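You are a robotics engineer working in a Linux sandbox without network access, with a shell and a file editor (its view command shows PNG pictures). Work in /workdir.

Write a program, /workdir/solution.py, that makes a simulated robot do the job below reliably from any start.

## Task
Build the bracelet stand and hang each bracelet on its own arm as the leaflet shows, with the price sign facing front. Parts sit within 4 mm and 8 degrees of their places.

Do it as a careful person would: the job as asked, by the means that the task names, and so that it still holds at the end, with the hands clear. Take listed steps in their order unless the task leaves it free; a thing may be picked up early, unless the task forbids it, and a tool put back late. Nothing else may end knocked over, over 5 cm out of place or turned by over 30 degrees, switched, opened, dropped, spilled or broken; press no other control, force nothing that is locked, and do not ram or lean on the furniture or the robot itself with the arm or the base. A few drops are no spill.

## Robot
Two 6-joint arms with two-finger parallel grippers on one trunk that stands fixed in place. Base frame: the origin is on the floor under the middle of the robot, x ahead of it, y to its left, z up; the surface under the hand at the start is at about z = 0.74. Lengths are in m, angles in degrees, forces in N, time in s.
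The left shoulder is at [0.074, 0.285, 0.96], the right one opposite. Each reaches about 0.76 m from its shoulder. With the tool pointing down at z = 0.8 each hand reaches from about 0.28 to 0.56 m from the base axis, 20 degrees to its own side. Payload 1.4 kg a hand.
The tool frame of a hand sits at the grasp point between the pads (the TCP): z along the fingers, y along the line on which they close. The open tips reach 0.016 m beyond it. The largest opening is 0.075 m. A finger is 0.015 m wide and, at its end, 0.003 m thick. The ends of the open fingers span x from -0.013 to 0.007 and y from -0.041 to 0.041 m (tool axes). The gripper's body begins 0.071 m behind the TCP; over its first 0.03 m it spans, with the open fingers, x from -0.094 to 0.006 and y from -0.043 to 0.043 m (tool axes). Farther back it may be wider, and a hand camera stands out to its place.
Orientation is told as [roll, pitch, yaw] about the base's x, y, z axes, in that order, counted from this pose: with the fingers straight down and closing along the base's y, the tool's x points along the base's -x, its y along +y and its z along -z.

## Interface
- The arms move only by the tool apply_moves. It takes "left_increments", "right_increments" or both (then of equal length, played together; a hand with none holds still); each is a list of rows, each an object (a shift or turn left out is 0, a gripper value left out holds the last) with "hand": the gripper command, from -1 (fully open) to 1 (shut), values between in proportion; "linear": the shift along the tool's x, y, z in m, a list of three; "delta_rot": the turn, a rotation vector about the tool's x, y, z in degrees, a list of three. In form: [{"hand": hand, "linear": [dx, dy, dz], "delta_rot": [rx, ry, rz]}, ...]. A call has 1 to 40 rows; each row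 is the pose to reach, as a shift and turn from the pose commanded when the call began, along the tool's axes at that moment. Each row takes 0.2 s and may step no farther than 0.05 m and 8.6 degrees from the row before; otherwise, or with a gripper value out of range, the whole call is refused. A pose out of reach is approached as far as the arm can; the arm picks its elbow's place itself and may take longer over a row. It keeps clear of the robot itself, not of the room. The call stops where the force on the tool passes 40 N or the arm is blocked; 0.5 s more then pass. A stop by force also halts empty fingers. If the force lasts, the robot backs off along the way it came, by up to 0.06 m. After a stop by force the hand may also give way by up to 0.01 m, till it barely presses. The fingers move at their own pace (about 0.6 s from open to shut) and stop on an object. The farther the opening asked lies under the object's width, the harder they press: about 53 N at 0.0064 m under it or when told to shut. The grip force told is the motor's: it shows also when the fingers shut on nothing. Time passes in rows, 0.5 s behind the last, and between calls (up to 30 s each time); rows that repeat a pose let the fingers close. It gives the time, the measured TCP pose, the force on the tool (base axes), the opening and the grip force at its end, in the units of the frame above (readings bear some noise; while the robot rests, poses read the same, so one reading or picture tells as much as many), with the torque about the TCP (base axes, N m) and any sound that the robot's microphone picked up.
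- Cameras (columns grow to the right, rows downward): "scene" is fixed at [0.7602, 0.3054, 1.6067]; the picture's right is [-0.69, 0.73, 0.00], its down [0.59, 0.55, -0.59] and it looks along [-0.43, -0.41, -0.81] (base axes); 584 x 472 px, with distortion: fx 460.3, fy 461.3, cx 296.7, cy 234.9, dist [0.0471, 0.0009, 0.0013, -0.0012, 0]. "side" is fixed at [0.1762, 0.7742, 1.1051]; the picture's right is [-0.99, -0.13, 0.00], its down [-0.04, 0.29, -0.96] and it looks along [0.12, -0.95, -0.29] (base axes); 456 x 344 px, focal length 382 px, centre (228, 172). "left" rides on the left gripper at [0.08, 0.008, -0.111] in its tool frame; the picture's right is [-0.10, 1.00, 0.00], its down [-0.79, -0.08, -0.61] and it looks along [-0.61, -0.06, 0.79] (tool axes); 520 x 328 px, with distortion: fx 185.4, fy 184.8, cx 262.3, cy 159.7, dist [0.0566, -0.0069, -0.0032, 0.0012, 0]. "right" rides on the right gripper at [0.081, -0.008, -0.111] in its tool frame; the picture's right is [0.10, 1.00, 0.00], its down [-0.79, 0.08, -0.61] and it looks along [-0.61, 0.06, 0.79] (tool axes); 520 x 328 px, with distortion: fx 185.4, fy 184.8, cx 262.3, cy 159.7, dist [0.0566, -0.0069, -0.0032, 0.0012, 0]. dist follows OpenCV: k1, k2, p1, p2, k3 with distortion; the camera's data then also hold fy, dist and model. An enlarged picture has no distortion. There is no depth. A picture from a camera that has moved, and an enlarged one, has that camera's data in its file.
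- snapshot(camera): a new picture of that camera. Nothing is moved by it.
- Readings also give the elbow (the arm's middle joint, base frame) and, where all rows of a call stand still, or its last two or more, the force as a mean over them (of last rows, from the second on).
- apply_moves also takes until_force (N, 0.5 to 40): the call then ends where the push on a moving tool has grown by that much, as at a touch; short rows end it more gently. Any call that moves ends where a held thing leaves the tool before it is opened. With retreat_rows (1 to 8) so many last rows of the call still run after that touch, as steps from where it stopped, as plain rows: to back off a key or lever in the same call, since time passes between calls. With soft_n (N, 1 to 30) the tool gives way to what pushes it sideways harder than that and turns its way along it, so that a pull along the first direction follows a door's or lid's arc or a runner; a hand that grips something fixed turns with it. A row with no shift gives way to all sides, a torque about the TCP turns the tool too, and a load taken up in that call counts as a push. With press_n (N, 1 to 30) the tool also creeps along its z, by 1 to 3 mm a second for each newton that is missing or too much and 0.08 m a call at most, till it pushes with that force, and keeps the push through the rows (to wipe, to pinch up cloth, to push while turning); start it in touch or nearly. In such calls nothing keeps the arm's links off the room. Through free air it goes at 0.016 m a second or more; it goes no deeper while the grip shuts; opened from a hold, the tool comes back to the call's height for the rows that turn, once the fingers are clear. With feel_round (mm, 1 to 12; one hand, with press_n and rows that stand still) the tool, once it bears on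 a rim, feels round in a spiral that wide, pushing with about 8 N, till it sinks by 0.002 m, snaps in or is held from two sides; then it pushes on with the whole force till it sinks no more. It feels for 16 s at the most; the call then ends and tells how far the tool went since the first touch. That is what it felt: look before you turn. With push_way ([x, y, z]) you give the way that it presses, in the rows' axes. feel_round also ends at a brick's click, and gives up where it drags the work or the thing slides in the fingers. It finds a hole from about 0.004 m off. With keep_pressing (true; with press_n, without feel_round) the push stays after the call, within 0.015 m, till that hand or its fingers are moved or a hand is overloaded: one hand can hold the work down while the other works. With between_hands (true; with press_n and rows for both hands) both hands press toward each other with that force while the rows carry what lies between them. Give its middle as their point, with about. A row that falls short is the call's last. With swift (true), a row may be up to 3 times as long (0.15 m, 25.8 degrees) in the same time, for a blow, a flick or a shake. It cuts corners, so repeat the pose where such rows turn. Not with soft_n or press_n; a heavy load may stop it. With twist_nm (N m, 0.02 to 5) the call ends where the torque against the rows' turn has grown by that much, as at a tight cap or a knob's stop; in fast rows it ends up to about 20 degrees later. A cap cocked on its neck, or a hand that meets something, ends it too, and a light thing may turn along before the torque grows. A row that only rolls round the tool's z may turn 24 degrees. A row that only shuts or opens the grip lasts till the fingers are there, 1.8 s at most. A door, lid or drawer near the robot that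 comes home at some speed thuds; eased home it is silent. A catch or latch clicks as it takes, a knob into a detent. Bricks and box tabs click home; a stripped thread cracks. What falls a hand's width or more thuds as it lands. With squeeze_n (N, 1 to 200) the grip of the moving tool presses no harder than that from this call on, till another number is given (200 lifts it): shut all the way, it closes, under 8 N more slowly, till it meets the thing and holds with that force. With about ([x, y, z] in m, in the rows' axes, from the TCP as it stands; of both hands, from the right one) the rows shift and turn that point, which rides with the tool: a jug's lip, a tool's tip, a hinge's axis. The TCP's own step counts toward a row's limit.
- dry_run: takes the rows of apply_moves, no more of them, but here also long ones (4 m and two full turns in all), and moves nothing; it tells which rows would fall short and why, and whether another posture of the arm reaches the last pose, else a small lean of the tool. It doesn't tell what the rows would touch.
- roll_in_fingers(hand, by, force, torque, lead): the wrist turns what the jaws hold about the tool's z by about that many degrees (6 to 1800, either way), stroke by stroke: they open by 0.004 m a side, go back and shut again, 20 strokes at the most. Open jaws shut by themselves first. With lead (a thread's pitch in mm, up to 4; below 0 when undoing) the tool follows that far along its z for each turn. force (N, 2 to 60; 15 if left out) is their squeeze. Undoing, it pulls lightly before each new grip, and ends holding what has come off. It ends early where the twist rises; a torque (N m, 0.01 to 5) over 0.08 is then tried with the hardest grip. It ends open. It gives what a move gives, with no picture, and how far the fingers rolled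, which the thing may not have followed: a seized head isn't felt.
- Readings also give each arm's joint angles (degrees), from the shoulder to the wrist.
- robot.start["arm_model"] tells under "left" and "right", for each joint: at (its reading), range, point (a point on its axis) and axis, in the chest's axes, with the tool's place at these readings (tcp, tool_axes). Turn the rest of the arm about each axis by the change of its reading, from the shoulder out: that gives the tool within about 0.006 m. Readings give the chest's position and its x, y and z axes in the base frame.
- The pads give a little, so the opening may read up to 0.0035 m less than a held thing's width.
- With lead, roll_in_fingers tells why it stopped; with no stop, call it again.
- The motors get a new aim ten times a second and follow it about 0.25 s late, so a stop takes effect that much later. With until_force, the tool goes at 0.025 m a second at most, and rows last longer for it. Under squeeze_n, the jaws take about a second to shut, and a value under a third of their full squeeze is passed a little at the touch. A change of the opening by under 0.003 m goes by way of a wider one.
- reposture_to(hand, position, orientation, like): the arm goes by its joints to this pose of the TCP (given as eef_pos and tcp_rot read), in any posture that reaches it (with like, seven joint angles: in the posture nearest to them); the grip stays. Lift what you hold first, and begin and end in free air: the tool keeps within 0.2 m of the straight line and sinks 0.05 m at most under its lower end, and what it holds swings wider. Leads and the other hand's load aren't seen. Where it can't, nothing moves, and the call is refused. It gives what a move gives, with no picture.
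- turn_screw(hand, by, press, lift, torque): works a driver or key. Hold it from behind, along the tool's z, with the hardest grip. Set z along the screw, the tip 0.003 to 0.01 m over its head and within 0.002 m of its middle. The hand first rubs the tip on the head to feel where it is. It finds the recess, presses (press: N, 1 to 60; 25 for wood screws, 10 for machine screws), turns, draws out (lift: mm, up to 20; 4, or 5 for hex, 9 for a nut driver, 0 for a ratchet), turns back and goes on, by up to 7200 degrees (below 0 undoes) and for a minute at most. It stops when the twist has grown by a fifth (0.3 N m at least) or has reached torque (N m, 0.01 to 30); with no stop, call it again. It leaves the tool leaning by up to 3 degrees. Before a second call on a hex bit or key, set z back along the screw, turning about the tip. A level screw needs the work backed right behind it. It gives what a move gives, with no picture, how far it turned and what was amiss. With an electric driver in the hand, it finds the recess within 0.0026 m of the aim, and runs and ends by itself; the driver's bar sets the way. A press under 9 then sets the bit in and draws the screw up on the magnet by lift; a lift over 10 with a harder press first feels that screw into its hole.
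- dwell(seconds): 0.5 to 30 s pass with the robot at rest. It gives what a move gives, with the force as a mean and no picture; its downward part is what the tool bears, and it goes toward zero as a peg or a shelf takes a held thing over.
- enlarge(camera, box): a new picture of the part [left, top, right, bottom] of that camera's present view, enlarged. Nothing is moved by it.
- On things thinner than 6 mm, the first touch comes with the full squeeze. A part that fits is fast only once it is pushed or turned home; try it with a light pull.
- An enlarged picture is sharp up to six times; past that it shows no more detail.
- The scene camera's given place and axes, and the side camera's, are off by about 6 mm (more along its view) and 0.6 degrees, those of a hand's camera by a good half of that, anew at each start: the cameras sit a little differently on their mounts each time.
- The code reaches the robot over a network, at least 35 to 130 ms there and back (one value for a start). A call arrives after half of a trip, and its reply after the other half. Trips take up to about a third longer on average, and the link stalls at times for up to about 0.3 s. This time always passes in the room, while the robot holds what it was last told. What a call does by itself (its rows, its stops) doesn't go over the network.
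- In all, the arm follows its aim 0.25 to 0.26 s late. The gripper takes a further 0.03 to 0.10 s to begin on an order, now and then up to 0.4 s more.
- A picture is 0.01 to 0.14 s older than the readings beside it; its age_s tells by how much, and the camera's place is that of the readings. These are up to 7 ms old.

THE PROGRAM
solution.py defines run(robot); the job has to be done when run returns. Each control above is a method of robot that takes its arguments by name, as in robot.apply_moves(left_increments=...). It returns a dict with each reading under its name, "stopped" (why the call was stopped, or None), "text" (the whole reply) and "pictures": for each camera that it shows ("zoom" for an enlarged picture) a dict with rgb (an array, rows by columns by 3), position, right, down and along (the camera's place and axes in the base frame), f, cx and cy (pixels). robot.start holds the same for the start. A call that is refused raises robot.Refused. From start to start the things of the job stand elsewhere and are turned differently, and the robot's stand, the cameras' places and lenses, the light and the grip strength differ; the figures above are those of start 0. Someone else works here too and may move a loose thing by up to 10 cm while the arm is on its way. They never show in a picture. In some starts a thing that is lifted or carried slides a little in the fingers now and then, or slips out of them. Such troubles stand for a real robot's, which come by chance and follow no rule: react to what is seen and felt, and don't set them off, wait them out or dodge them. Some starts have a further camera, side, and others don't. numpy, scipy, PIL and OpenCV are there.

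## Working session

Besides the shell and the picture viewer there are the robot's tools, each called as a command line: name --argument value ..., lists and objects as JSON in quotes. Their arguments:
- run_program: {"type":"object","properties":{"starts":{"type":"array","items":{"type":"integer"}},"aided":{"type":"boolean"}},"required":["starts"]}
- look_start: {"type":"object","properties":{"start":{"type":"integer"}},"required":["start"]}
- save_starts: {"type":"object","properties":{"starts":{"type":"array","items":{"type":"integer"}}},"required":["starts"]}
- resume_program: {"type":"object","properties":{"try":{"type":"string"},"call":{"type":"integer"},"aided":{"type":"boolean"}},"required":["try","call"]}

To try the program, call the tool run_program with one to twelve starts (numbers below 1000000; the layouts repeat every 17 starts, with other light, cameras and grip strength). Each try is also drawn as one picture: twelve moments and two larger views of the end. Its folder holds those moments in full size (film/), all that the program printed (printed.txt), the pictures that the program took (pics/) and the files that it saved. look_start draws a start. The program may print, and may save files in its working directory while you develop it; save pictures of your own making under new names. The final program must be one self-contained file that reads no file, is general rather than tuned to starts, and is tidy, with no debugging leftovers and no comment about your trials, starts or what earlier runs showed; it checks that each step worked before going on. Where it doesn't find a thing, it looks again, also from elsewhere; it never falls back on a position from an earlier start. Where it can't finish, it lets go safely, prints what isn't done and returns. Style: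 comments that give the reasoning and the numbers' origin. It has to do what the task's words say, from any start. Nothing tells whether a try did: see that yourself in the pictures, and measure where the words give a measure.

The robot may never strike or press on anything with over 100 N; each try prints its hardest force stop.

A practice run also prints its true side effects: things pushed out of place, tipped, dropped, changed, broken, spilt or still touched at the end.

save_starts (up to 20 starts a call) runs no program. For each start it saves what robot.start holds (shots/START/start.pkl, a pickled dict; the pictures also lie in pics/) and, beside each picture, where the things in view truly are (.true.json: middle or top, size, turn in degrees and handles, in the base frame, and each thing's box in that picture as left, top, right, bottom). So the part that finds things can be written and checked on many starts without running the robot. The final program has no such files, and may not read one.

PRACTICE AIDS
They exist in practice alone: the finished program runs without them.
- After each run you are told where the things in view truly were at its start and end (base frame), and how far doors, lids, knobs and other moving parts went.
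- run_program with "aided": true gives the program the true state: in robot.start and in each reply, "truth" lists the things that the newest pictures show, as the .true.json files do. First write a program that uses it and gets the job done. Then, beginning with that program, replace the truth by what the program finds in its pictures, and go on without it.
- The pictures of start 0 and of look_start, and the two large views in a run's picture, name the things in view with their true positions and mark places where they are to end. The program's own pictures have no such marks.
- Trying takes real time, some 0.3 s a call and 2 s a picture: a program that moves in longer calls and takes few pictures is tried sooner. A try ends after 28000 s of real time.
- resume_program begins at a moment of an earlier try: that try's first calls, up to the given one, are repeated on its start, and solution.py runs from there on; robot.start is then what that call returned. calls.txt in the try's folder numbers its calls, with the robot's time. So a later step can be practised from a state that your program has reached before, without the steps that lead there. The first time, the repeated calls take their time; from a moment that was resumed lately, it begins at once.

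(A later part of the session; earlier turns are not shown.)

run_program --starts '[279,280,281,282,283,284,285,286,287,288,289,290]' --aided false

```text
start 279: the program ran to its end; ended at 1629 s after 671 calls; force stops 0; side effects: none; picture: runs/049_start279/film.png
truly, at the start (base frame, m): stand base middle [0.506, -0.15, 0.753], turned -96.0 degrees; short post middle [0.55, -0.567, 0.785], turned 143.0 degrees; linen bracelet bar middle [0.547, 0.079, 0.756], turned -74.0 degrees; medium post middle [0.644, -0.33, 0.818], turned -97.0 degrees; linen bracelet bar middle [0.342, 0.185, 0.756], turned 84.0 degrees; tall post middle [0.627, -0.469, 0.846], turned -97.0 degrees; linen bracelet bar middle [0.686, 0.097, 0.756], turned 71.0 degrees; red stone bracelet middle [0.455, -0.428, 0.786], turned -80.0 degrees; orange stone bracelet middle [0.427, 0.101, 0.786], turned -92.0 degrees; green stone bracelet middle [0.429, 0.156, 0.786], turned -92.0 degrees; black stone bracelet middle [0.436, -0.319, 0.786], turned -80.0 degrees; blue stone bracelet middle [0.445, -0.374, 0.786], turned -80.0 degrees; pink stone bracelet middle [0.425, 0.044, 0.786], turned -92.0 degrees; bracelet price sign middle [0.573, -0.351, 0.779], turned -97.0 degrees; ring cone middle [0.448, -0.498, 0.776], turned -129.0 degrees; bracelet holder middle [0.427, 0.1, 0.754], turned -92.0 degrees
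truly, at the end (base frame, m): stand base middle [0.506, -0.15, 0.753], turned -96.0 degrees; short post middle [0.461, -0.145, 0.793], turned 174.0 degrees; linen bracelet bar middle [0.535, -0.153, 0.891], turned 84.0 degrees; medium post middle [0.535, -0.153, 0.82], turned -96.0 degrees; linen bracelet bar middle [0.461, -0.145, 0.836], turned 84.0 degrees; tall post middle [0.61, -0.161, 0.848], turned -97.0 degrees; linen bracelet bar middle [0.61, -0.161, 0.946], turned -97.0 degrees; red stone bracelet middle [0.466, -0.093, 0.824], turned -96.0 degrees; orange stone bracelet middle [0.455, -0.197, 0.824], turned -96.0 degrees; green stone bracelet middle [0.541, -0.099, 0.879], turned -96.0 degrees; black stone bracelet middle [0.529, -0.204, 0.879], turned -96.0 degrees; blue stone bracelet middle [0.616, -0.108, 0.934], turned -96.0 degrees; pink stone bracelet middle [0.604, -0.212, 0.934], turned -97.0 degrees; bracelet price sign middle [0.403, -0.093, 0.781], turned -97.0 degrees; ring cone middle [0.392, -0.193, 0.79], turned -178.0 degrees; bracelet holder middle [0.446, -0.375, 0.754], turned -80.0 degrees
Trying again: the bar does not enter its joint
The stand is built and the bracelets hang on it.

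start 280: the program ran to its end; ended at 1463 s after 630 calls; force stops 0; side effects: none; picture: runs/049_start280/film.png
truly, at the start (base frame, m): stand base middle [0.466, -0.098, 0.753], turned -88.0 degrees; short post middle [0.725, -0.495, 0.785], turned 77.0 degrees; linen bracelet bar middle [0.452, 0.151, 0.756], turned -96.0 degrees; medium post middle [0.536, -0.337, 0.818], turned -79.0 degrees; linen bracelet bar middle [0.529, 0.113, 0.756], turned -80.0 degrees; tall post middle [0.562, -0.475, 0.846], turned -79.0 degrees; linen bracelet bar middle [0.606, 0.169, 0.756], turned 85.0 degrees; red stone bracelet middle [0.361, -0.369, 0.786], turned -96.0 degrees; orange stone bracelet middle [0.352, 0.178, 0.786], turned -91.0 degrees; green stone bracelet middle [0.352, 0.233, 0.786], turned -91.0 degrees; black stone bracelet middle [0.374, -0.26, 0.786], turned -96.0 degrees; blue stone bracelet middle [0.368, -0.315, 0.786], turned -96.0 degrees; pink stone bracelet middle [0.351, 0.12, 0.786], turned -91.0 degrees; bracelet price sign middle [0.475, -0.379, 0.779], turned -79.0 degrees; ring cone middle [0.652, -0.372, 0.776], turned -80.0 degrees; bracelet holder middle [0.367, -0.316, 0.754], turned -96.0 degrees
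truly, at the end (base frame, m): stand base middle [0.465, -0.098, 0.753], turned -88.0 degrees; short post middle [0.42, -0.099, 0.793], turned 92.0 degrees; linen bracelet bar middle [0.42, -0.099, 0.836], turned -88.0 degrees; medium post middle [0.495, -0.097, 0.82], turned -88.0 degrees; linen bracelet bar middle [0.495, -0.097, 0.891], turned -88.0 degrees; tall post middle [0.57, -0.095, 0.848], turned -89.0 degrees; linen bracelet bar middle [0.57, -0.095, 0.946], turned 91.0 degrees; red stone bracelet middle [0.418, -0.047, 0.824], turned -87.0 degrees; orange stone bracelet middle [0.421, -0.152, 0.824], turned -89.0 degrees; green stone bracelet middle [0.493, -0.045, 0.879], turned -89.0 degrees; black stone bracelet middle [0.496, -0.149, 0.879], turned -88.0 degrees; blue stone bracelet middle [0.569, -0.045, 0.934], turned -89.0 degrees; pink stone bracelet middle [0.571, -0.147, 0.934], turned -89.0 degrees; bracelet price sign middle [0.356, -0.057, 0.781], turned -89.0 degrees; ring cone middle [0.359, -0.157, 0.79], turned -70.0 degrees; bracelet holder middle [0.367, -0.316, 0.754], turned -96.0 degrees
The stand is built and the bracelets hang on it.

start 281: the program ran to its end; ended at 2129 s after 792 calls; force stops 0; side effects: none; picture: runs/049_start281/film.png
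truly, at the start (base frame, m): stand base middle [0.388, -0.011, 0.753], turned -79.0 degrees; short post middle [0.426, -0.277, 0.785], turned 124.0 degrees; linen bracelet bar middle [0.426, 0.267, 0.756], turned -93.0 degrees; medium post middle [0.604, -0.211, 0.818], turned -108.0 degrees; linen bracelet bar middle [0.497, 0.272, 0.756], turned -101.0 degrees; tall post middle [0.561, -0.345, 0.846], turned -108.0 degrees; linen bracelet bar middle [0.591, 0.128, 0.756], turned 79.0 degrees; red stone bracelet middle [0.307, -0.32, 0.786], turned -69.0 degrees; orange stone bracelet middle [0.331, 0.228, 0.786], turned -96.0 degrees; green stone bracelet middle [0.337, 0.282, 0.786], turned -96.0 degrees; black stone bracelet middle [0.267, -0.217, 0.786], turned -69.0 degrees; blue stone bracelet middle [0.287, -0.268, 0.786], turned -69.0 degrees; pink stone bracelet middle [0.325, 0.17, 0.786], turned -96.0 degrees; bracelet price sign middle [0.531, -0.219, 0.779], turned -108.0 degrees; ring cone middle [0.394, -0.374, 0.776], turned -26.0 degrees; bracelet holder middle [0.331, 0.226, 0.754], turned -96.0 degrees
truly, at the end (base frame, m): stand base middle [0.388, -0.011, 0.753], turned -79.0 degrees; short post middle [0.344, -0.019, 0.793], turned -169.0 degrees; linen bracelet bar middle [0.344, -0.019, 0.836], turned 101.0 degrees; medium post middle [0.418, -0.005, 0.82], turned -79.0 degrees; linen bracelet bar middle [0.418, -0.005, 0.891], turned 101.0 degrees; tall post middle [0.491, 0.009, 0.848], turned -79.0 degrees; linen bracelet bar middle [0.491, 0.009, 0.946], turned 101.0 degrees; red stone bracelet middle [0.335, 0.03, 0.824], turned -79.0 degrees; orange stone bracelet middle [0.354, -0.071, 0.824], turned -79.0 degrees; green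 stone bracelet middle [0.408, 0.046, 0.879], turned -79.0 degrees; black stone bracelet middle [0.428, -0.055, 0.879], turned -79.0 degrees; blue stone bracelet middle [0.482, 0.058, 0.934], turned -79.0 degrees; pink stone bracelet middle [0.501, -0.041, 0.934], turned -79.0 degrees; bracelet price sign middle [0.273, 0.013, 0.781], turned -79.0 degrees; ring cone middle [0.293, -0.085, 0.79], turned -22.0 degrees; bracelet holder middle [0.288, -0.27, 0.754], turned -69.0 degrees
The stand is built and the bracelets hang on it.

start 282: the program ran to its end; ended at 1243 s after 544 calls; force stops 0; side effects: none; picture: runs/049_start282/film.png
truly, at the start (base frame, m): stand base middle [0.423, -0.02, 0.753], turned -86.0 degrees; short post middle [0.25, -0.251, 0.785], turned -147.0 degrees; linen bracelet bar middle [0.397, 0.252, 0.756], turned -84.0 degrees; medium post middle [0.54, -0.276, 0.818], turned -113.0 degrees; linen bracelet bar middle [0.466, 0.242, 0.756], turned -84.0 degrees; tall post middle [0.485, -0.404, 0.846], turned -113.0 degrees; linen bracelet bar middle [0.552, 0.208, 0.756], turned 70.0 degrees; red stone bracelet middle [0.325, -0.304, 0.786], turned -89.0 degrees; orange stone bracelet middle [0.28, 0.235, 0.786], turned -98.0 degrees; green stone bracelet middle [0.288, 0.289, 0.786], turned -98.0 degrees; black stone bracelet middle [0.324, -0.194, 0.786], turned -89.0 degrees; blue stone bracelet middle [0.325, -0.249, 0.786], turned -89.0 degrees; pink stone bracelet middle [0.272, 0.178, 0.786], turned -98.0 degrees; bracelet price sign middle [0.466, -0.276, 0.779], turned -113.0 degrees; ring cone middle [0.441, -0.231, 0.776], turned 105.0 degrees; bracelet holder middle [0.28, 0.233, 0.754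], turned -98.0 degrees
truly, at the end (base frame, m): stand base middle [0.423, -0.02, 0.753], turned -86.0 degrees; short post middle [0.378, -0.023, 0.793], turned 4.0 degrees; linen bracelet bar middle [0.378, -0.023, 0.836], turned -86.0 degrees; medium post middle [0.453, -0.018, 0.82], turned -86.0 degrees; linen bracelet bar middle [0.453, -0.018, 0.891], turned -86.0 degrees; tall post middle [0.527, -0.012, 0.848], turned -176.0 degrees; linen bracelet bar middle [0.527, -0.012, 0.946], turned -86.0 degrees; red stone bracelet middle [0.374, 0.028, 0.824], turned -86.0 degrees; orange stone bracelet middle [0.382, -0.074, 0.824], turned -85.0 degrees; green stone bracelet middle [0.449, 0.033, 0.879], turned -85.0 degrees; black stone bracelet middle [0.457, -0.069, 0.879], turned -86.0 degrees; blue stone bracelet middle [0.524, 0.039, 0.934], turned -85.0 degrees; pink stone bracelet middle [0.531, -0.065, 0.934], turned -86.0 degrees; bracelet price sign middle [0.312, 0.016, 0.781], turned -86.0 degrees; ring cone middle [0.319, -0.083, 0.79], turned -149.0 degrees; bracelet holder middle [0.325, -0.251, 0.754], turned -89.0 degrees
The stand is built and the bracelets hang on it.

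start 283: the program ran to its end; ended at 1437 s after 607 calls; force stops 0; side effects: none; picture: runs/049_start283/film.png
truly, at the start (base frame, m): stand base middle [0.467, -0.113, 0.753], turned 82.0 degrees; short post middle [0.477, -0.401, 0.785], turned -10.0 degrees; linen bracelet bar middle [0.339, 0.211, 0.756], turned -89.0 degrees; medium post middle [0.613, -0.311, 0.818], turned -73.0 degrees; linen bracelet bar middle [0.539, 0.147, 0.756], turned -93.0 degrees; tall post middle [0.654, -0.445, 0.846], turned -73.0 degrees; linen bracelet bar middle [0.623, 0.129, 0.756], turned 94.0 degrees; red stone bracelet middle [0.346, -0.413, 0.786], turned -91.0 degrees; orange stone bracelet middle [0.448, 0.187, 0.786], turned -94.0 degrees; green stone bracelet middle [0.452, 0.242, 0.786], turned -94.0 degrees; black stone bracelet middle [0.349, -0.303, 0.786], turned -91.0 degrees; blue stone bracelet middle [0.348, -0.358, 0.786], turned -91.0 degrees; pink stone bracelet middle [0.443, 0.129, 0.786], turned -94.0 degrees; bracelet price sign middle [0.556, -0.359, 0.779], turned -73.0 degrees; ring cone middle [0.443, -0.28, 0.776], turned 98.0 degrees; bracelet holder middle [0.348, -0.359, 0.754], turned -91.0 degrees
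truly, at the end (base frame, m): stand base middle [0.467, -0.113, 0.753], turned 82.0 degrees; short post middle [0.511, -0.119, 0.793], turned -8.0 degrees; linen bracelet bar middle [0.363, -0.098, 0.946], turned -98.0 degrees; medium post middle [0.437, -0.109, 0.82], turned -98.0 degrees; linen bracelet bar middle [0.437, -0.109, 0.891], turned -99.0 degrees; tall post middle [0.363, -0.098, 0.848], turned -8.0 degrees; linen bracelet bar middle [0.511, -0.119, 0.836], turned 82.0 degrees; red stone bracelet middle [0.504, -0.169, 0.824], turned -98.0 degrees; orange stone bracelet middle [0.518, -0.07, 0.824], turned 82.0 degrees; green stone bracelet middle [0.429, -0.161, 0.879], turned -99.0 degrees; black stone bracelet middle [0.445, -0.059, 0.879], turned -99.0 degrees; blue stone bracelet middle [0.355, -0.149, 0.934], turned -98.0 degrees; pink stone bracelet middle [0.37, -0.047, 0.934], turned -98.0 degrees; bracelet price sign middle [0.567, -0.173, 0.781], turned 82.0 degrees; ring cone middle [0.582, -0.074, 0.79], turned 60.0 degrees; bracelet holder middle [0.348, -0.359, 0.754], turned -91.0 degrees
The stand is built and the bracelets hang on it.

start 284: the program ran to its end; ended at 1144 s after 515 calls; force stops 0; side effects: none; picture: runs/049_start284/film.png
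truly, at the start (base frame, m): stand base middle [0.418, -0.097, 0.753], turned -86.0 degrees; short post middle [0.75, -0.299, 0.785], turned 102.0 degrees; linen bracelet bar middle [0.488, 0.134, 0.756], turned -101.0 degrees; medium post middle [0.543, -0.28, 0.818], turned -81.0 degrees; linen bracelet bar middle [0.449, 0.31, 0.756], turned -175.0 degrees; tall post middle [0.565, -0.419, 0.846], turned -81.0 degrees; linen bracelet bar middle [0.603, 0.119, 0.756], turned -93.0 degrees; red stone bracelet middle [0.313, -0.401, 0.786], turned -91.0 degrees; orange stone bracelet middle [0.334, 0.145, 0.786], turned -105.0 degrees; green stone bracelet middle [0.348, 0.198, 0.786], turned -105.0 degrees; black stone bracelet middle [0.315, -0.291, 0.786], turned -91.0 degrees; blue stone bracelet middle [0.314, -0.346, 0.786], turned -91.0 degrees; pink stone bracelet middle [0.318, 0.089, 0.786], turned -105.0 degrees; bracelet price sign middle [0.48, -0.321, 0.779], turned -81.0 degrees; ring cone middle [0.484, -0.525, 0.776], turned -177.0 degrees; bracelet holder middle [0.333, 0.144, 0.754], turned -105.0 degrees
truly, at the end (base frame, m): stand base middle [0.418, -0.097, 0.753], turned -86.0 degrees; short post middle [0.373, -0.1, 0.793], turned -176.0 degrees; linen bracelet bar middle [0.448, -0.095, 0.891], turned -86.0 degrees; medium post middle [0.448, -0.095, 0.82], turned -86.0 degrees; linen bracelet bar middle [0.373, -0.1, 0.836], turned 94.0 degrees; tall post middle [0.522, -0.09, 0.848], turned -86.0 degrees; linen bracelet bar middle [0.522, -0.09, 0.946], turned -86.0 degrees; red stone bracelet middle [0.369, -0.048, 0.824], turned -87.0 degrees; orange stone bracelet middle [0.377, -0.154, 0.824], turned 93.0 degrees; green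 stone bracelet middle [0.444, -0.044, 0.879], turned -84.0 degrees; black stone bracelet middle [0.451, -0.147, 0.879], turned -86.0 degrees; blue stone bracelet middle [0.519, -0.04, 0.934], turned -86.0 degrees; pink stone bracelet middle [0.526, -0.142, 0.934], turned -86.0 degrees; bracelet price sign middle [0.307, -0.059, 0.781], turned -86.0 degrees; ring cone middle [0.314, -0.159, 0.79], turned -131.0 degrees; bracelet holder middle [0.314, -0.347, 0.754], turned -91.0 degrees
The stand is built and the bracelets hang on it.

start 285: the program ran to its end; ended at 1660 s after 671 calls; force stops 0; side effects: none; picture: runs/049_start285/film.png
truly, at the start (base frame, m): stand base middle [0.327, -0.083, 0.753], turned 88.0 degrees; short post middle [0.357, -0.271, 0.785], turned -35.0 degrees; linen bracelet bar middle [0.521, -0.009, 0.756], turned -91.0 degrees; medium post middle [0.517, -0.264, 0.818], turned -99.0 degrees; linen bracelet bar middle [0.422, 0.247, 0.756], turned 77.0 degrees; tall post middle [0.495, -0.403, 0.846], turned -99.0 degrees; linen bracelet bar middle [0.518, 0.2, 0.756], turned -103.0 degrees; red stone bracelet middle [0.284, -0.378, 0.786], turned -84.0 degrees; orange stone bracelet middle [0.296, 0.202, 0.786], turned -93.0 degrees; green stone bracelet middle [0.298, 0.257, 0.786], turned -93.0 degrees; black stone bracelet middle [0.272, -0.269, 0.786], turned -84.0 degrees; blue stone bracelet middle [0.278, -0.324, 0.786], turned -84.0 degrees; pink stone bracelet middle [0.293, 0.144, 0.786], turned -93.0 degrees; bracelet price sign middle [0.445, -0.283, 0.779], turned -99.0 degrees; ring cone middle [0.193, -0.32, 0.776], turned 113.0 degrees; bracelet holder middle [0.296, 0.2, 0.754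], turned -93.0 degrees
truly, at the end (base frame, m): stand base middle [0.327, -0.083, 0.753], turned 88.0 degrees; short post middle [0.372, -0.085, 0.793], turned -2.0 degrees; linen bracelet bar middle [0.297, -0.082, 0.891], turned -93.0 degrees; medium post middle [0.297, -0.082, 0.82], turned -3.0 degrees; linen bracelet bar middle [0.222, -0.079, 0.946], turned -93.0 degrees; tall post middle [0.222, -0.079, 0.848], turned -93.0 degrees; linen bracelet bar middle [0.372, -0.085, 0.836], turned 88.0 degrees; red stone bracelet middle [0.37, -0.136, 0.824], turned -92.0 degrees; orange stone bracelet middle [0.374, -0.034, 0.824], turned -93.0 degrees; green stone bracelet middle [0.295, -0.134, 0.879], turned -92.0 degrees; black stone bracelet middle [0.3, -0.031, 0.879], turned -93.0 degrees; blue stone bracelet middle [0.22, -0.131, 0.934], turned -93.0 degrees; pink stone bracelet middle [0.225, -0.028, 0.934], turned -93.0 degrees; bracelet price sign middle [0.434, -0.133, 0.781], turned 88.0 degrees; ring cone middle [0.437, -0.033, 0.79], turned 22.0 degrees; bracelet holder middle [0.278, -0.325, 0.754], turned -84.0 degrees
Trying again: the bar is not in its place
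The stand is built and the bracelets hang on it.

start 286: the program ran to its end; ended at 1211 s after 507 calls; force stops 0; side effects: none; picture: runs/049_start286/film.png
truly, at the start (base frame, m): stand base middle [0.428, 0.013, 0.753], turned -91.0 degrees; short post middle [0.289, -0.167, 0.785], turned 82.0 degrees; linen bracelet bar middle [0.479, 0.239, 0.756], turned -76.0 degrees; medium post middle [0.699, -0.146, 0.818], turned -91.0 degrees; linen bracelet bar middle [0.587, 0.237, 0.756], turned 105.0 degrees; tall post middle [0.697, -0.286, 0.846], turned -91.0 degrees; linen bracelet bar middle [0.521, 0.391, 0.756], turned -170.0 degrees; red stone bracelet middle [0.379, -0.33, 0.786], turned -106.0 degrees; orange stone bracelet middle [0.356, 0.222, 0.786], turned -111.0 degrees; green stone bracelet middle [0.375, 0.273, 0.786], turned -111.0 degrees; black stone bracelet middle [0.41, -0.225, 0.786], turned -106.0 degrees; blue stone bracelet middle [0.394, -0.278, 0.786], turned -106.0 degrees; pink stone bracelet middle [0.335, 0.168, 0.786], turned -111.0 degrees; bracelet price sign middle [0.63, -0.175, 0.779], turned -91.0 degrees; ring cone middle [0.464, -0.152, 0.776], turned -134.0 degrees; bracelet holder middle [0.355, 0.221, 0.754], turned -111.0 degrees
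truly, at the end (base frame, m): stand base middle [0.428, 0.013, 0.753], turned -91.0 degrees; short post middle [0.383, 0.014, 0.793], turned 179.0 degrees; linen bracelet bar middle [0.383, 0.014, 0.836], turned -91.0 degrees; medium post middle [0.458, 0.012, 0.82], turned -91.0 degrees; linen bracelet bar middle [0.533, 0.01, 0.946], turned 88.0 degrees; tall post middle [0.533, 0.01, 0.848], turned -2.0 degrees; linen bracelet bar middle [0.458, 0.012, 0.891], turned 89.0 degrees; red stone bracelet middle [0.384, 0.066, 0.824], turned -91.0 degrees; orange stone bracelet middle [0.382, -0.039, 0.824], turned -92.0 degrees; green stone bracelet middle [0.46, 0.066, 0.879], turned -91.0 degrees; black stone bracelet middle [0.457, -0.039, 0.879], turned -91.0 degrees; blue stone bracelet middle [0.535, 0.061, 0.934], turned -93.0 degrees; pink stone bracelet middle [0.531, -0.041, 0.934], turned -92.0 degrees; bracelet price sign middle [0.322, 0.06, 0.781], turned -91.0 degrees; ring cone middle [0.319, -0.04, 0.79], turned -70.0 degrees; bracelet holder middle [0.392, -0.279, 0.754], turned -108.0 degrees
The stand is built and the bracelets hang on it.

start 287: the program ran to its end; ended at 1385 s after 590 calls; force stops 0; side effects: none; picture: runs/049_start287/film.png
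truly, at the start (base frame, m): stand base middle [0.333, 0.029, 0.753], turned -87.0 degrees; short post middle [0.295, -0.398, 0.785], turned 15.0 degrees; linen bracelet bar middle [0.381, 0.245, 0.756], turned -70.0 degrees; medium post middle [0.468, -0.158, 0.818], turned -84.0 degrees; linen bracelet bar middle [0.545, 0.038, 0.756], turned 93.0 degrees; tall post middle [0.483, -0.297, 0.846], turned -84.0 degrees; linen bracelet bar middle [0.287, 0.379, 0.756], turned -170.0 degrees; red stone bracelet middle [0.257, -0.273, 0.786], turned -116.0 degrees; orange stone bracelet middle [0.275, 0.236, 0.786], turned -90.0 degrees; green stone bracelet middle [0.275, 0.291, 0.786], turned -90.0 degrees; black stone bracelet middle [0.305, -0.174, 0.786], turned -116.0 degrees; blue stone bracelet middle [0.281, -0.224, 0.786], turned -116.0 degrees; pink stone bracelet middle [0.275, 0.179, 0.786], turned -90.0 degrees; bracelet price sign middle [0.403, -0.195, 0.779], turned -84.0 degrees; ring cone middle [0.559, -0.321, 0.776], turned 145.0 degrees; bracelet holder middle [0.275, 0.235, 0.754], turned -90.0 degrees
truly, at the end (base frame, m): stand base middle [0.333, 0.029, 0.753], turned -87.0 degrees; short post middle [0.288, 0.026, 0.793], turned -177.0 degrees; linen bracelet bar middle [0.363, 0.03, 0.891], turned -86.0 degrees; medium post middle [0.363, 0.03, 0.82], turned -86.0 degrees; linen bracelet bar middle [0.438, 0.035, 0.946], turned 94.0 degrees; tall post middle [0.438, 0.035, 0.848], turned -86.0 degrees; linen bracelet bar middle [0.288, 0.026, 0.836], turned 93.0 degrees; red stone bracelet middle [0.285, 0.078, 0.824], turned -86.0 degrees; orange stone bracelet middle [0.29, -0.026, 0.824], turned -87.0 degrees; green stone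 bracelet middle [0.36, 0.081, 0.879], turned -86.0 degrees; black stone bracelet middle [0.366, -0.021, 0.879], turned -87.0 degrees; blue stone bracelet middle [0.434, 0.085, 0.934], turned -86.0 degrees; pink stone bracelet middle [0.441, -0.017, 0.934], turned -86.0 degrees; bracelet price sign middle [0.222, 0.068, 0.781], turned -87.0 degrees; ring cone middle [0.228, -0.032, 0.79], turned -63.0 degrees; bracelet holder middle [0.275, 0.235, 0.754], turned -90.0 degrees
The stand is built and the bracelets hang on it.

start 288: the program ran to its end; ended at 1300 s after 556 calls; force stops 0; side effects: none; picture: runs/049_start288/film.png
truly, at the start (base frame, m): stand base middle [0.533, -0.117, 0.753], turned -94.0 degrees; short post middle [0.34, -0.203, 0.785], turned -34.0 degrees; linen bracelet bar middle [0.5, 0.184, 0.756], turned -90.0 degrees; medium post middle [0.623, -0.303, 0.818], turned -70.0 degrees; linen bracelet bar middle [0.569, 0.15, 0.756], turned -84.0 degrees; tall post middle [0.671, -0.435, 0.846], turned -70.0 degrees; linen bracelet bar middle [0.641, 0.103, 0.756], turned -89.0 degrees; red stone bracelet middle [0.451, -0.386, 0.786], turned -74.0 degrees; orange stone bracelet middle [0.384, 0.116, 0.786], turned -108.0 degrees; green stone bracelet middle [0.401, 0.168, 0.786], turned -108.0 degrees; black stone bracelet middle [0.42, -0.281, 0.786], turned -74.0 degrees; blue stone bracelet middle [0.436, -0.334, 0.786], turned -74.0 degrees; pink stone bracelet middle [0.367, 0.061, 0.786], turned -108.0 degrees; bracelet price sign middle [0.569, -0.355, 0.779], turned -70.0 degrees; ring cone middle [0.336, -0.435, 0.776], turned 98.0 degrees; bracelet holder middle [0.384, 0.115, 0.754], turned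 -108.0 degrees
truly, at the end (base frame, m): stand base middle [0.533, -0.117, 0.753], turned -94.0 degrees; short post middle [0.488, -0.114, 0.793], turned -4.0 degrees; linen bracelet bar middle [0.488, -0.114, 0.836], turned -94.0 degrees; medium post middle [0.562, -0.119, 0.82], turned -94.0 degrees; linen bracelet bar middle [0.563, -0.119, 0.891], turned -94.0 degrees; tall post middle [0.637, -0.124, 0.848], turned -94.0 degrees; linen bracelet bar middle [0.637, -0.124, 0.946], turned 86.0 degrees; red stone bracelet middle [0.491, -0.062, 0.824], turned -94.0 degrees; orange stone bracelet middle [0.484, -0.165, 0.824], turned 86.0 degrees; green stone bracelet middle [0.566, -0.067, 0.879], turned -93.0 degrees; black stone bracelet middle [0.559, -0.171, 0.879], turned -94.0 degrees; blue stone bracelet middle [0.641, -0.071, 0.934], turned -93.0 degrees; pink stone bracelet middle [0.634, -0.175, 0.934], turned 86.0 degrees; bracelet price sign middle [0.428, -0.064, 0.781], turned -94.0 degrees; ring cone middle [0.421, -0.164, 0.79], turned 158.0 degrees; bracelet holder middle [0.436, -0.334, 0.754], turned -74.0 degrees
The stand is built and the bracelets hang on it.

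start 289: the program ran to its end; ended at 1479 s after 606 calls; force stops 0; side effects: none; picture: runs/049_start289/film.png
truly, at the start (base frame, m): stand base middle [0.278, -0.158, 0.753], turned -104.0 degrees; short post middle [0.593, -0.492, 0.785], turned 150.0 degrees; linen bracelet bar middle [0.361, 0.088, 0.756], turned -60.0 degrees; medium post middle [0.394, -0.343, 0.818], turned -91.0 degrees; linen bracelet bar middle [0.381, 0.259, 0.756], turned -1.0 degrees; tall post middle [0.39, -0.483, 0.846], turned -91.0 degrees; linen bracelet bar middle [0.498, -0.082, 0.756], turned 93.0 degrees; red stone bracelet middle [0.231, -0.444, 0.786], turned -91.0 degrees; orange stone bracelet middle [0.228, 0.093, 0.786], turned -77.0 degrees; green stone bracelet middle [0.215, 0.146, 0.786], turned -77.0 degrees; black stone bracelet middle [0.232, -0.334, 0.786], turned -91.0 degrees; blue stone bracelet middle [0.232, -0.389, 0.786], turned -91.0 degrees; pink stone bracelet middle [0.241, 0.037, 0.786], turned -77.0 degrees; bracelet price sign middle [0.325, -0.372, 0.779], turned -91.0 degrees; ring cone middle [0.336, -0.548, 0.776], turned 177.0 degrees; bracelet holder middle [0.228, 0.091, 0.754], turned -77.0 degrees
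truly, at the end (base frame, m): stand base middle [0.326, -0.153, 0.753], turned -104.0 degrees; short post middle [0.282, -0.142, 0.793], turned -104.0 degrees; linen bracelet bar middle [0.282, -0.142, 0.836], turned -103.0 degrees; medium post middle [0.355, -0.16, 0.82], turned -104.0 degrees; linen bracelet bar middle [0.355, -0.16, 0.891], turned -104.0 degrees; tall post middle [0.428, -0.178, 0.848], turned -104.0 degrees; linen bracelet bar middle [0.427, -0.178, 0.946], turned 76.0 degrees; red stone bracelet middle [0.294, -0.09, 0.824], turned -103.0 degrees; orange stone bracelet middle [0.27, -0.194, 0.824], turned -104.0 degrees; green stone bracelet middle [0.367, -0.11, 0.879], turned -103.0 degrees; black stone bracelet middle [0.343, -0.209, 0.879], turned -103.0 degrees; blue stone bracelet middle [0.44, -0.127, 0.934], turned -105.0 degrees; pink stone bracelet middle [0.415, -0.229, 0.934], turned -104.0 degrees; bracelet price sign middle [0.231, -0.084, 0.781], turned -104.0 degrees; ring cone middle [0.207, -0.18, 0.79], turned -61.0 degrees; bracelet holder middle [0.232, -0.39, 0.754], turned -91.0 degrees
The stand is built and the bracelets hang on it.

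start 290: the program ran to its end; ended at 2018 s after 834 calls; force stops 0; side effects: none; picture: runs/049_start290/film.png
truly, at the start (base frame, m): stand base middle [0.476, 0.041, 0.753], turned 87.0 degrees; short post middle [0.292, -0.088, 0.785], turned 7.0 degrees; linen bracelet bar middle [0.464, 0.258, 0.756], turned -93.0 degrees; medium post middle [0.602, -0.174, 0.818], turned -75.0 degrees; linen bracelet bar middle [0.527, 0.256, 0.756], turned 93.0 degrees; tall post middle [0.638, -0.309, 0.846], turned -75.0 degrees; linen bracelet bar middle [0.606, 0.28, 0.756], turned -75.0 degrees; red stone bracelet middle [0.439, -0.23, 0.786], turned -78.0 degrees; orange stone bracelet middle [0.372, 0.323, 0.786], turned -77.0 degrees; green stone bracelet middle [0.359, 0.377, 0.786], turned -77.0 degrees; black stone bracelet middle [0.417, -0.122, 0.786], turned -78.0 degrees; blue stone bracelet middle [0.428, -0.176, 0.786], turned -78.0 degrees; pink stone bracelet middle [0.385, 0.267, 0.786], turned -77.0 degrees; bracelet price sign middle [0.544, -0.22, 0.779], turned -75.0 degrees; ring cone middle [0.28, -0.269, 0.776], turned 105.0 degrees; bracelet holder middle [0.372, 0.322, 0.754], turned -77.0 degrees
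truly, at the end (base frame, m): stand base middle [0.476, 0.041, 0.753], turned 87.0 degrees; short post middle [0.521, 0.039, 0.793], turned 87.0 degrees; linen bracelet bar middle [0.371, 0.047, 0.946], turned -93.0 degrees; medium post middle [0.446, 0.043, 0.82], turned -94.0 degrees; linen bracelet bar middle [0.446, 0.043, 0.891], turned 86.0 degrees; tall post middle [0.371, 0.047, 0.848], turned -3.0 degrees; linen bracelet bar middle [0.521, 0.039, 0.836], turned -92.0 degrees; red stone bracelet middle [0.519, -0.013, 0.824], turned -95.0 degrees; orange stone bracelet middle [0.522, 0.089, 0.824], turned 88.0 degrees; green stone bracelet middle [0.442, -0.01, 0.879], turned -94.0 degrees; black stone bracelet middle [0.45, 0.095, 0.879], turned -94.0 degrees; blue stone bracelet middle [0.368, -0.002, 0.934], turned -93.0 degrees; pink stone bracelet middle [0.374, 0.1, 0.934], turned -92.0 degrees; bracelet price sign middle [0.581, -0.01, 0.781], turned 87.0 degrees; ring cone middle [0.587, 0.09, 0.79], turned 118.0 degrees; bracelet holder middle [0.372, 0.322, 0.754], turned -77.0 degrees
Trying again: right arm: pose out of reach
The stand is built and the bracelets hang on it.
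```

```bash
cd /workdir; cat > /tmp/e49.txt <<'EOF'
279 : stand base middle [0.506, -0.15, 0.753], turned -96.0 degrees; short post middle [0.461, -0.145, 0.793], turned 174.0 degrees; linen bracelet bar middle [0.535, -0.153, 0.891], turned 84.0 degrees; medium post middle [0.535, -0.153, 0.82], turned -96.0 degrees; linen bracelet bar middle [0.461, -0.145, 0.836], turned 84.0 degrees; tall post middle [0.61, -0.161, 0.848], turned -97.0 degrees; linen bracelet bar middle [0.61, -0.161, 0.946], turned -97.0 degrees; red stone bracelet middle [0.466, -0.093, 0.824], turned -96.0 degrees; orange stone bracelet middle [0.455, -0.197, 0.824], turned -96.0 degrees; green stone bracelet middle [0.541, -0.099, 0.879], turned -96.0 degrees; black stone bracelet middle [0.529, -0.204, 0.879], turned -96.0 degrees; blue stone bracelet middle [0.616, -0.108, 0.934], turned -96.0 degrees; pink stone bracelet middle [0.604, -0.212, 0.934], turned -97.0 degrees; bracelet price sign middle [0.403, -0.093, 0.781], turned -97.0 degrees; ring cone middle [0.392, -0.193, 0.79], turned -178.0 degrees
280 : stand base middle [0.465, -0.098, 0.753], turned -88.0 degrees; short post middle [0.42, -0.099, 0.793], turned 92.0 degrees; linen bracelet bar middle [0.42, -0.099, 0.836], turned -88.0 degrees; medium post middle [0.495, -0.097, 0.82], turned -88.0 degrees; linen bracelet bar middle [0.495, -0.097, 0.891], turned -88.0 degrees; tall post middle [0.57, -0.095, 0.848], turned -89.0 degrees; linen bracelet bar middle [0.57, -0.095, 0.946], turned 91.0 degrees; red stone bracelet middle [0.418, -0.047, 0.824], turned -87.0 degrees; orange stone bracelet middle [0.421, -0.152, 0.824], turned -89.0 degrees; green stone bracelet middle [0.493, -0.045, 0.879], turned -89.0 degrees; black stone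 bracelet middle [0.496, -0.149, 0.879], turned -88.0 degrees; blue stone bracelet middle [0.569, -0.045, 0.934], turned -89.0 degrees; pink stone bracelet middle [0.571, -0.147, 0.934], turned -89.0 degrees; bracelet price sign middle [0.356, -0.057, 0.781], turned -89.0 degrees; ring cone middle [0.359, -0.157, 0.79], turned -70.0 degrees
281 : stand base middle [0.388, -0.011, 0.753], turned -79.0 degrees; short post middle [0.344, -0.019, 0.793], turned -169.0 degrees; linen bracelet bar middle [0.344, -0.019, 0.836], turned 101.0 degrees; medium post middle [0.418, -0.005, 0.82], turned -79.0 degrees; linen bracelet bar middle [0.418, -0.005, 0.891], turned 101.0 degrees; tall post middle [0.491, 0.009, 0.848], turned -79.0 degrees; linen bracelet bar middle [0.491, 0.009, 0.946], turned 101.0 degrees; red stone bracelet middle [0.335, 0.03, 0.824], turned -79.0 degrees; orange stone bracelet middle [0.354, -0.071, 0.824], turned -79.0 degrees; green stone bracelet middle [0.408, 0.046, 0.879], turned -79.0 degrees; black stone bracelet middle [0.428, -0.055, 0.879], turned -79.0 degrees; blue stone bracelet middle [0.482, 0.058, 0.934], turned -79.0 degrees; pink stone bracelet middle [0.501, -0.041, 0.934], turned -79.0 degrees; bracelet price sign middle [0.273, 0.013, 0.781], turned -79.0 degrees; ring cone middle [0.293, -0.085, 0.79], turned -22.0 degrees
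282 : stand base middle [0.423, -0.02, 0.753], turned -86.0 degrees; short post middle [0.378, -0.023, 0.793], turned 4.0 degrees; linen bracelet bar middle [0.378, -0.023, 0.836], turned -86.0 degrees; medium post middle [0.453, -0.018, 0.82], turned -86.0 degrees; linen bracelet bar middle [0.453, -0.018, 0.891], turned -86.0 degrees; tall post middle [0.527, -0.012, 0.848], turned -176.0 degrees; linen bracelet bar middle [0.527, -0.012, 0.946], turned -86.0 degrees; red stone bracelet middle [0.374, 0.028, 0.824], turned -86.0 degrees; orange stone bracelet middle [0.382, -0.074, 0.824], turned -85.0 degrees; green stone bracelet middle [0.449, 0.033, 0.879], turned -85.0 degrees; black stone bracelet middle [0.457, -0.069, 0.879], turned -86.0 degrees; blue stone bracelet middle [0.524, 0.039, 0.934], turned -85.0 degrees; pink stone bracelet middle [0.531, -0.065, 0.934], turned -86.0 degrees; bracelet price sign middle [0.312, 0.016, 0.781], turned -86.0 degrees; ring cone middle [0.319, -0.083, 0.79], turned -149.0 degrees
283 : stand base middle [0.467, -0.113, 0.753], turned 82.0 degrees; short post middle [0.511, -0.119, 0.793], turned -8.0 degrees; linen bracelet bar middle [0.363, -0.098, 0.946], turned -98.0 degrees; medium post middle [0.437, -0.109, 0.82], turned -98.0 degrees; linen bracelet bar middle [0.437, -0.109, 0.891], turned -99.0 degrees; tall post middle [0.363, -0.098, 0.848], turned -8.0 degrees; linen bracelet bar middle [0.511, -0.119, 0.836], turned 82.0 degrees; red stone bracelet middle [0.504, -0.169, 0.824], turned -98.0 degrees; orange stone bracelet middle [0.518, -0.07, 0.824], turned 82.0 degrees; green stone bracelet middle [0.429, -0.161, 0.879], turned -99.0 degrees; black stone bracelet middle [0.445, -0.059, 0.879], turned -99.0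 degrees; blue stone bracelet middle [0.355, -0.149, 0.934], turned -98.0 degrees; pink stone bracelet middle [0.37, -0.047, 0.934], turned -98.0 degrees; bracelet price sign middle [0.567, -0.173, 0.781], turned 82.0 degrees; ring cone middle [0.582, -0.074, 0.79], turned 60.0 degrees
284 : stand base middle [0.418, -0.097, 0.753], turned -86.0 degrees; short post middle [0.373, -0.1, 0.793], turned -176.0 degrees; linen bracelet bar middle [0.448, -0.095, 0.891], turned -86.0 degrees; medium post middle [0.448, -0.095, 0.82], turned -86.0 degrees; linen bracelet bar middle [0.373, -0.1, 0.836], turned 94.0 degrees; tall post middle [0.522, -0.09, 0.848], turned -86.0 degrees; linen bracelet bar middle [0.522, -0.09, 0.946], turned -86.0 degrees; red stone bracelet middle [0.369, -0.048, 0.824], turned -87.0 degrees; orange stone bracelet middle [0.377, -0.154, 0.824], turned 93.0 degrees; green stone bracelet middle [0.444, -0.044, 0.879], turned -84.0 degrees; black stone bracelet middle [0.451, -0.147, 0.879], turned -86.0 degrees; blue stone bracelet middle [0.519, -0.04, 0.934], turned -86.0 degrees; pink stone bracelet middle [0.526, -0.142, 0.934], turned -86.0 degrees; bracelet price sign middle [0.307, -0.059, 0.781], turned -86.0 degrees; ring cone middle [0.314, -0.159, 0.79], turned -131.0 degrees
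285 : stand base middle [0.327, -0.083, 0.753], turned 88.0 degrees; short post middle [0.372, -0.085, 0.793], turned -2.0 degrees; linen bracelet bar middle [0.297, -0.082, 0.891], turned -93.0 degrees; medium post middle [0.297, -0.082, 0.82], turned -3.0 degrees; linen bracelet bar middle [0.222, -0.079, 0.946], turned -93.0 degrees; tall post middle [0.222, -0.079, 0.848], turned -93.0 degrees; linen bracelet bar middle [0.372, -0.085, 0.836], turned 88.0 degrees; red stone bracelet middle [0.37, -0.136, 0.824], turned -92.0 degrees; orange stone bracelet middle [0.374, -0.034, 0.824], turned -93.0 degrees; green stone bracelet middle [0.295, -0.134, 0.879], turned -92.0 degrees; black stone bracelet middle [0.3, -0.031, 0.879], turned -93.0 degrees; blue stone bracelet middle [0.22, -0.131, 0.934], turned -93.0 degrees; pink stone bracelet middle [0.225, -0.028, 0.934], turned -93.0 degrees; bracelet price sign middle [0.434, -0.133, 0.781], turned 88.0 degrees; ring cone middle [0.437, -0.033, 0.79], turned 22.0 degrees
286 : stand base middle [0.428, 0.013, 0.753], turned -91.0 degrees; short post middle [0.383, 0.014, 0.793], turned 179.0 degrees; linen bracelet bar middle [0.383, 0.014, 0.836], turned -91.0 degrees; medium post middle [0.458, 0.012, 0.82], turned -91.0 degrees; linen bracelet bar middle [0.533, 0.01, 0.946], turned 88.0 degrees; tall post middle [0.533, 0.01, 0.848], turned -2.0 degrees; linen bracelet bar middle [0.458, 0.012, 0.891], turned 89.0 degrees; red stone bracelet middle [0.384, 0.066, 0.824], turned -91.0 degrees; orange stone bracelet middle [0.382, -0.039, 0.824], turned -92.0 degrees; green stone bracelet middle [0.46, 0.066, 0.879], turned -91.0 degrees; black stone bracelet middle [0.457, -0.039, 0.879], turned -91.0 degrees; blue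 stone bracelet middle [0.535, 0.061, 0.934], turned -93.0 degrees; pink stone bracelet middle [0.531, -0.041, 0.934], turned -92.0 degrees; bracelet price sign middle [0.322, 0.06, 0.781], turned -91.0 degrees; ring cone middle [0.319, -0.04, 0.79], turned -70.0 degrees
287 : stand base middle [0.333, 0.029, 0.753], turned -87.0 degrees; short post middle [0.288, 0.026, 0.793], turned -177.0 degrees; linen bracelet bar middle [0.363, 0.03, 0.891], turned -86.0 degrees; medium post middle [0.363, 0.03, 0.82], turned -86.0 degrees; linen bracelet bar middle [0.438, 0.035, 0.946], turned 94.0 degrees; tall post middle [0.438, 0.035, 0.848], turned -86.0 degrees; linen bracelet bar middle [0.288, 0.026, 0.836], turned 93.0 degrees; red stone bracelet middle [0.285, 0.078, 0.824], turned -86.0 degrees; orange stone bracelet middle [0.29, -0.026, 0.824], turned -87.0 degrees; green stone bracelet middle [0.36, 0.081, 0.879], turned -86.0 degrees; black stone bracelet middle [0.366, -0.021, 0.879], turned -87.0 degrees; blue stone bracelet middle [0.434, 0.085, 0.934], turned -86.0 degrees; pink stone bracelet middle [0.441, -0.017, 0.934], turned -86.0 degrees; bracelet price sign middle [0.222, 0.068, 0.781], turned -87.0 degrees; ring cone middle [0.228, -0.032, 0.79], turned -63.0 degrees
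288 : stand base middle [0.533, -0.117, 0.753], turned -94.0 degrees; short post middle [0.488, -0.114, 0.793], turned -4.0 degrees; linen bracelet bar middle [0.488, -0.114, 0.836], turned -94.0 degrees; medium post middle [0.562, -0.119, 0.82], turned -94.0 degrees; linen bracelet bar middle [0.563, -0.119, 0.891], turned -94.0 degrees; tall post middle [0.637, -0.124, 0.848], turned -94.0 degrees; linen bracelet bar middle [0.637, -0.124, 0.946], turned 86.0 degrees; red stone bracelet middle [0.491, -0.062, 0.824], turned -94.0 degrees; orange stone bracelet middle [0.484, -0.165, 0.824], turned 86.0 degrees; green stone bracelet middle [0.566, -0.067, 0.879], turned -93.0 degrees; black stone bracelet middle [0.559, -0.171, 0.879], turned -94.0 degrees; blue stone bracelet middle [0.641, -0.071, 0.934], turned -93.0 degrees; pink stone bracelet middle [0.634, -0.175, 0.934], turned 86.0 degrees; bracelet price sign middle [0.428, -0.064, 0.781], turned -94.0 degrees; ring cone middle [0.421, -0.164, 0.79], turned 158.0 degrees
289 : stand base middle [0.326, -0.153, 0.753], turned -104.0 degrees; short post middle [0.282, -0.142, 0.793], turned -104.0 degrees; linen bracelet bar middle [0.282, -0.142, 0.836], turned -103.0 degrees; medium post middle [0.355, -0.16, 0.82], turned -104.0 degrees; linen bracelet bar middle [0.355, -0.16, 0.891], turned -104.0 degrees; tall post middle [0.428, -0.178, 0.848], turned -104.0 degrees; linen bracelet bar middle [0.427, -0.178, 0.946], turned 76.0 degrees; red stone bracelet middle [0.294, -0.09, 0.824], turned -103.0 degrees; orange stone bracelet middle [0.27, -0.194, 0.824], turned -104.0 degrees; green stone bracelet middle [0.367, -0.11, 0.879], turned -103.0 degrees; black stone bracelet middle [0.343, -0.209, 0.879],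 turned -103.0 degrees; blue stone bracelet middle [0.44, -0.127, 0.934], turned -105.0 degrees; pink stone bracelet middle [0.415, -0.229, 0.934], turned -104.0 degrees; bracelet price sign middle [0.231, -0.084, 0.781], turned -104.0 degrees; ring cone middle [0.207, -0.18, 0.79], turned -61.0 degrees
290 : stand base middle [0.476, 0.041, 0.753], turned 87.0 degrees; short post middle [0.521, 0.039, 0.793], turned 87.0 degrees; linen bracelet bar middle [0.371, 0.047, 0.946], turned -93.0 degrees; medium post middle [0.446, 0.043, 0.82], turned -94.0 degrees; linen bracelet bar middle [0.446, 0.043, 0.891], turned 86.0 degrees; tall post middle [0.371, 0.047, 0.848], turned -3.0 degrees; linen bracelet bar middle [0.521, 0.039, 0.836], turned -92.0 degrees; red stone bracelet middle [0.519, -0.013, 0.824], turned -95.0 degrees; orange stone bracelet middle [0.522, 0.089, 0.824], turned 88.0 degrees; green stone bracelet middle [0.442, -0.01, 0.879], turned -94.0 degrees; black stone bracelet middle [0.45, 0.095, 0.879], turned -94.0 degrees; blue stone bracelet middle [0.368, -0.002, 0.934], turned -93.0 degrees; pink stone bracelet middle [0.374, 0.1, 0.934], turned -92.0 degrees; bracelet price sign middle [0.581, -0.01, 0.781], turned 87.0 degrees; ring cone middle [0.587, 0.09, 0.79], turned 118.0 degrees
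EOF
python dev/end.py /tmp/e49.txt; for f in $(grep -l '^drag' runs/04*/log.txt runs/03*/log.txt 2>/dev/null | tail -5); do echo $f; awk '/^drag/{c=1} c&&/^pick/{exit} c' $f | grep 'slide\|TRUTH.*base' | cut -c1-110; done
```

```text
279 ok worst 2.4 mm 1 deg
280 ok worst 3.2 mm 1 deg
281 ok worst 2.6 mm 0 deg
282 ok worst 1.7 mm 1 deg
283 ok worst 2.8 mm 1 deg
284 ok worst 2.3 mm 2 deg
285 ok worst 1.6 mm 1 deg
286 ok worst 3.0 mm 2 deg
287 ok worst 1.6 mm 1 deg
288 ok worst 1.5 mm 1 deg
289 ok worst 2.1 mm 1 deg
290 ok worst 3.8 mm 2 deg
runs/034_start51/log.txt
  slide c168 miss [-0.8 -1.1  1.1] 0.5 deg Fz -0 w 38.4 
  slide c170 miss [ 0.2 -1.3  0.8] 0.5 deg Fz 0 w 38.4 
  TRUTH 172 stand base [ 5.  2.  0. -2.]
  slide c172 miss [-24.4  -1.6  -0.4] 5.1 deg Fz 2 w 23.0 
  TRUTH 173 stand base [15.  7.  0. -8.]
  slide c173 miss [-26.5   0.4   0.8] 6.0 deg Fz 2 w 23.2 
  TRUTH 174 stand base [15.  3.  0. -5.]
  slide c174 miss [-23.    0.7   0.9] 5.2 deg Fz 0 w 23.2 
runs/035_start51/log.txt
  slide c165 miss [ 0.6 -0.5  0.8] 0.2 deg Fz 1 w 38.4 
  slide c167 miss [-0.5 -0.3 -0. ] 0.2 deg Fz -0 w 38.4 
  TRUTH 169 stand base [ 9.  3.  0. -3.]
  slide c169 miss [-22.4  -0.6   0.4] 4.9 deg Fz 2 w 23.0 
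  TRUTH 170 stand base [5. 0. 0. 0.]
  slide c170 miss [-18.6   0.    1. ] 4.3 deg Fz 0 w 23.0 
  slide c171 miss [-18.   -0.6   0.6] 4.3 deg Fz 1 w 23.0 
  TRUTH 172 stand base [10.  1.  0.  1.]
  slide c172 miss [-10.2   1.    0.5] 2.9 deg Fz 1 w 23.0 
  TRUTH 173 stand base [4. 0. 0. 0.]
  slide c173 miss [-6.9  0.9  0.5] 2.3 deg Fz 1 w 23.0 
  TRUTH 174 stand base [8. 0. 0. 1.]
  slide c174 miss [-2.8  1.   0.1] 1.4 deg Fz -0 w 23.0 
  slide c176 miss [ 0.6 -0.6  0.6] 0.1 deg Fz -0 w 38.2 
  slide c178 miss [0.6 0.1 0.7] 0.1 deg Fz -0 w 38.2 
runs/037_start68/log.txt
  slide c149 miss [0.2 0.2 0.4] 0.3 deg Fz 0 w 38.4 
  slide c151 miss [-0.2  0.5 -1.1] 0.3 deg Fz 0 w 38.4 
  TRUTH 153 stand base [15.  3.  0. -3.]
  slide c153 miss [-17.6   0.6  -0.1] 4.2 deg Fz 1 w 23.1 
  slide c154 miss [-17.   -0.    0.9] 4.2 deg Fz 2 w 23.1 
  TRUTH 155 stand base [3. 0. 0. 0.]
  slide c155 miss [-15.5  -0.1   0.7] 3.9 deg Fz 1 w 23.1 
  TRUTH 156 stand base [8. 0. 0. 1.]
  slide c156 miss [-8.8  0.8  0.5] 2.7 deg Fz 0 w 23.1 
  TRUTH 157 stand base [10.  1.  0.  1.]
  slide c157 miss [-2.4  1.   0.6] 1.4 deg Fz 1 w 23.1 
  slide c159 miss [ 1.1 -0.2  0.4] 0.2 deg Fz -1 w 38.1 
runs/038_start102/log.txt
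  slide c415 miss [-1.6 -0.5  1.2] 0.2 deg Fz 1 w 38.2 
  slide c417 miss [-1.4  0.7 -0.1] 0.6 deg Fz 0 w 38.2 
  TRUTH 419 stand base [16.  4.  0. -3.]
  slide c419 miss [-16.5   0.8   0.3] 4.1 deg Fz 2 w 23.1 
  slide c420 miss [-16.    0.4   0.7] 4.0 deg Fz 1 w 23.1 
  TRUTH 421 stand base [7. 0. 0. 0.]
  slide c421 miss [-11.2   0.7   1.1] 3.1 deg Fz 1 w 23.1 
  TRUTH 422 stand base [6. 0. 0. 0.]
  slide c422 miss [-6.6  1.2  1.1] 2.1 deg Fz -0 w 23.1 
  TRUTH 423 stand base [5. 0. 0. 1.]
  slide c423 miss [-4.4  0.4  0.6] 1.4 deg Fz -0 w 23.1 
  slide c425 miss [-0.7  0.6  1.5] 0.2 deg Fz 1 w 38.1 
runs/039_start119/log.txt
  slide c161 miss [-2.3 -0.1  0. ] 0.5 deg Fz 0 w 37.8 
  slide c163 miss [ 1.  -0.5  1.7] 0.3 deg Fz -1 w 37.8 
  TRUTH 165 stand base [18.  2.  0. -2.]
  slide c165 miss [-16.5  -0.    0.1] 4.0 deg Fz -0 w 23.1 
  slide c166 miss [-15.5  -0.5   0.5] 3.7 deg Fz 1 w 23.1 
  TRUTH 167 stand base [10.  1.  0.  1.]
  slide c167 miss [-9.2  1.1 -0.4] 2.4 deg Fz 1 w 23.1 
  TRUTH 168 stand base [8. 1. 0. 0.]
  slide c168 miss [-3.2  1.3  0.3] 1.4 deg Fz 0 w 23.1 
  slide c170 miss [-0.1  0.  -2.6] 0.1 deg Fz 0 w 38.1 
```

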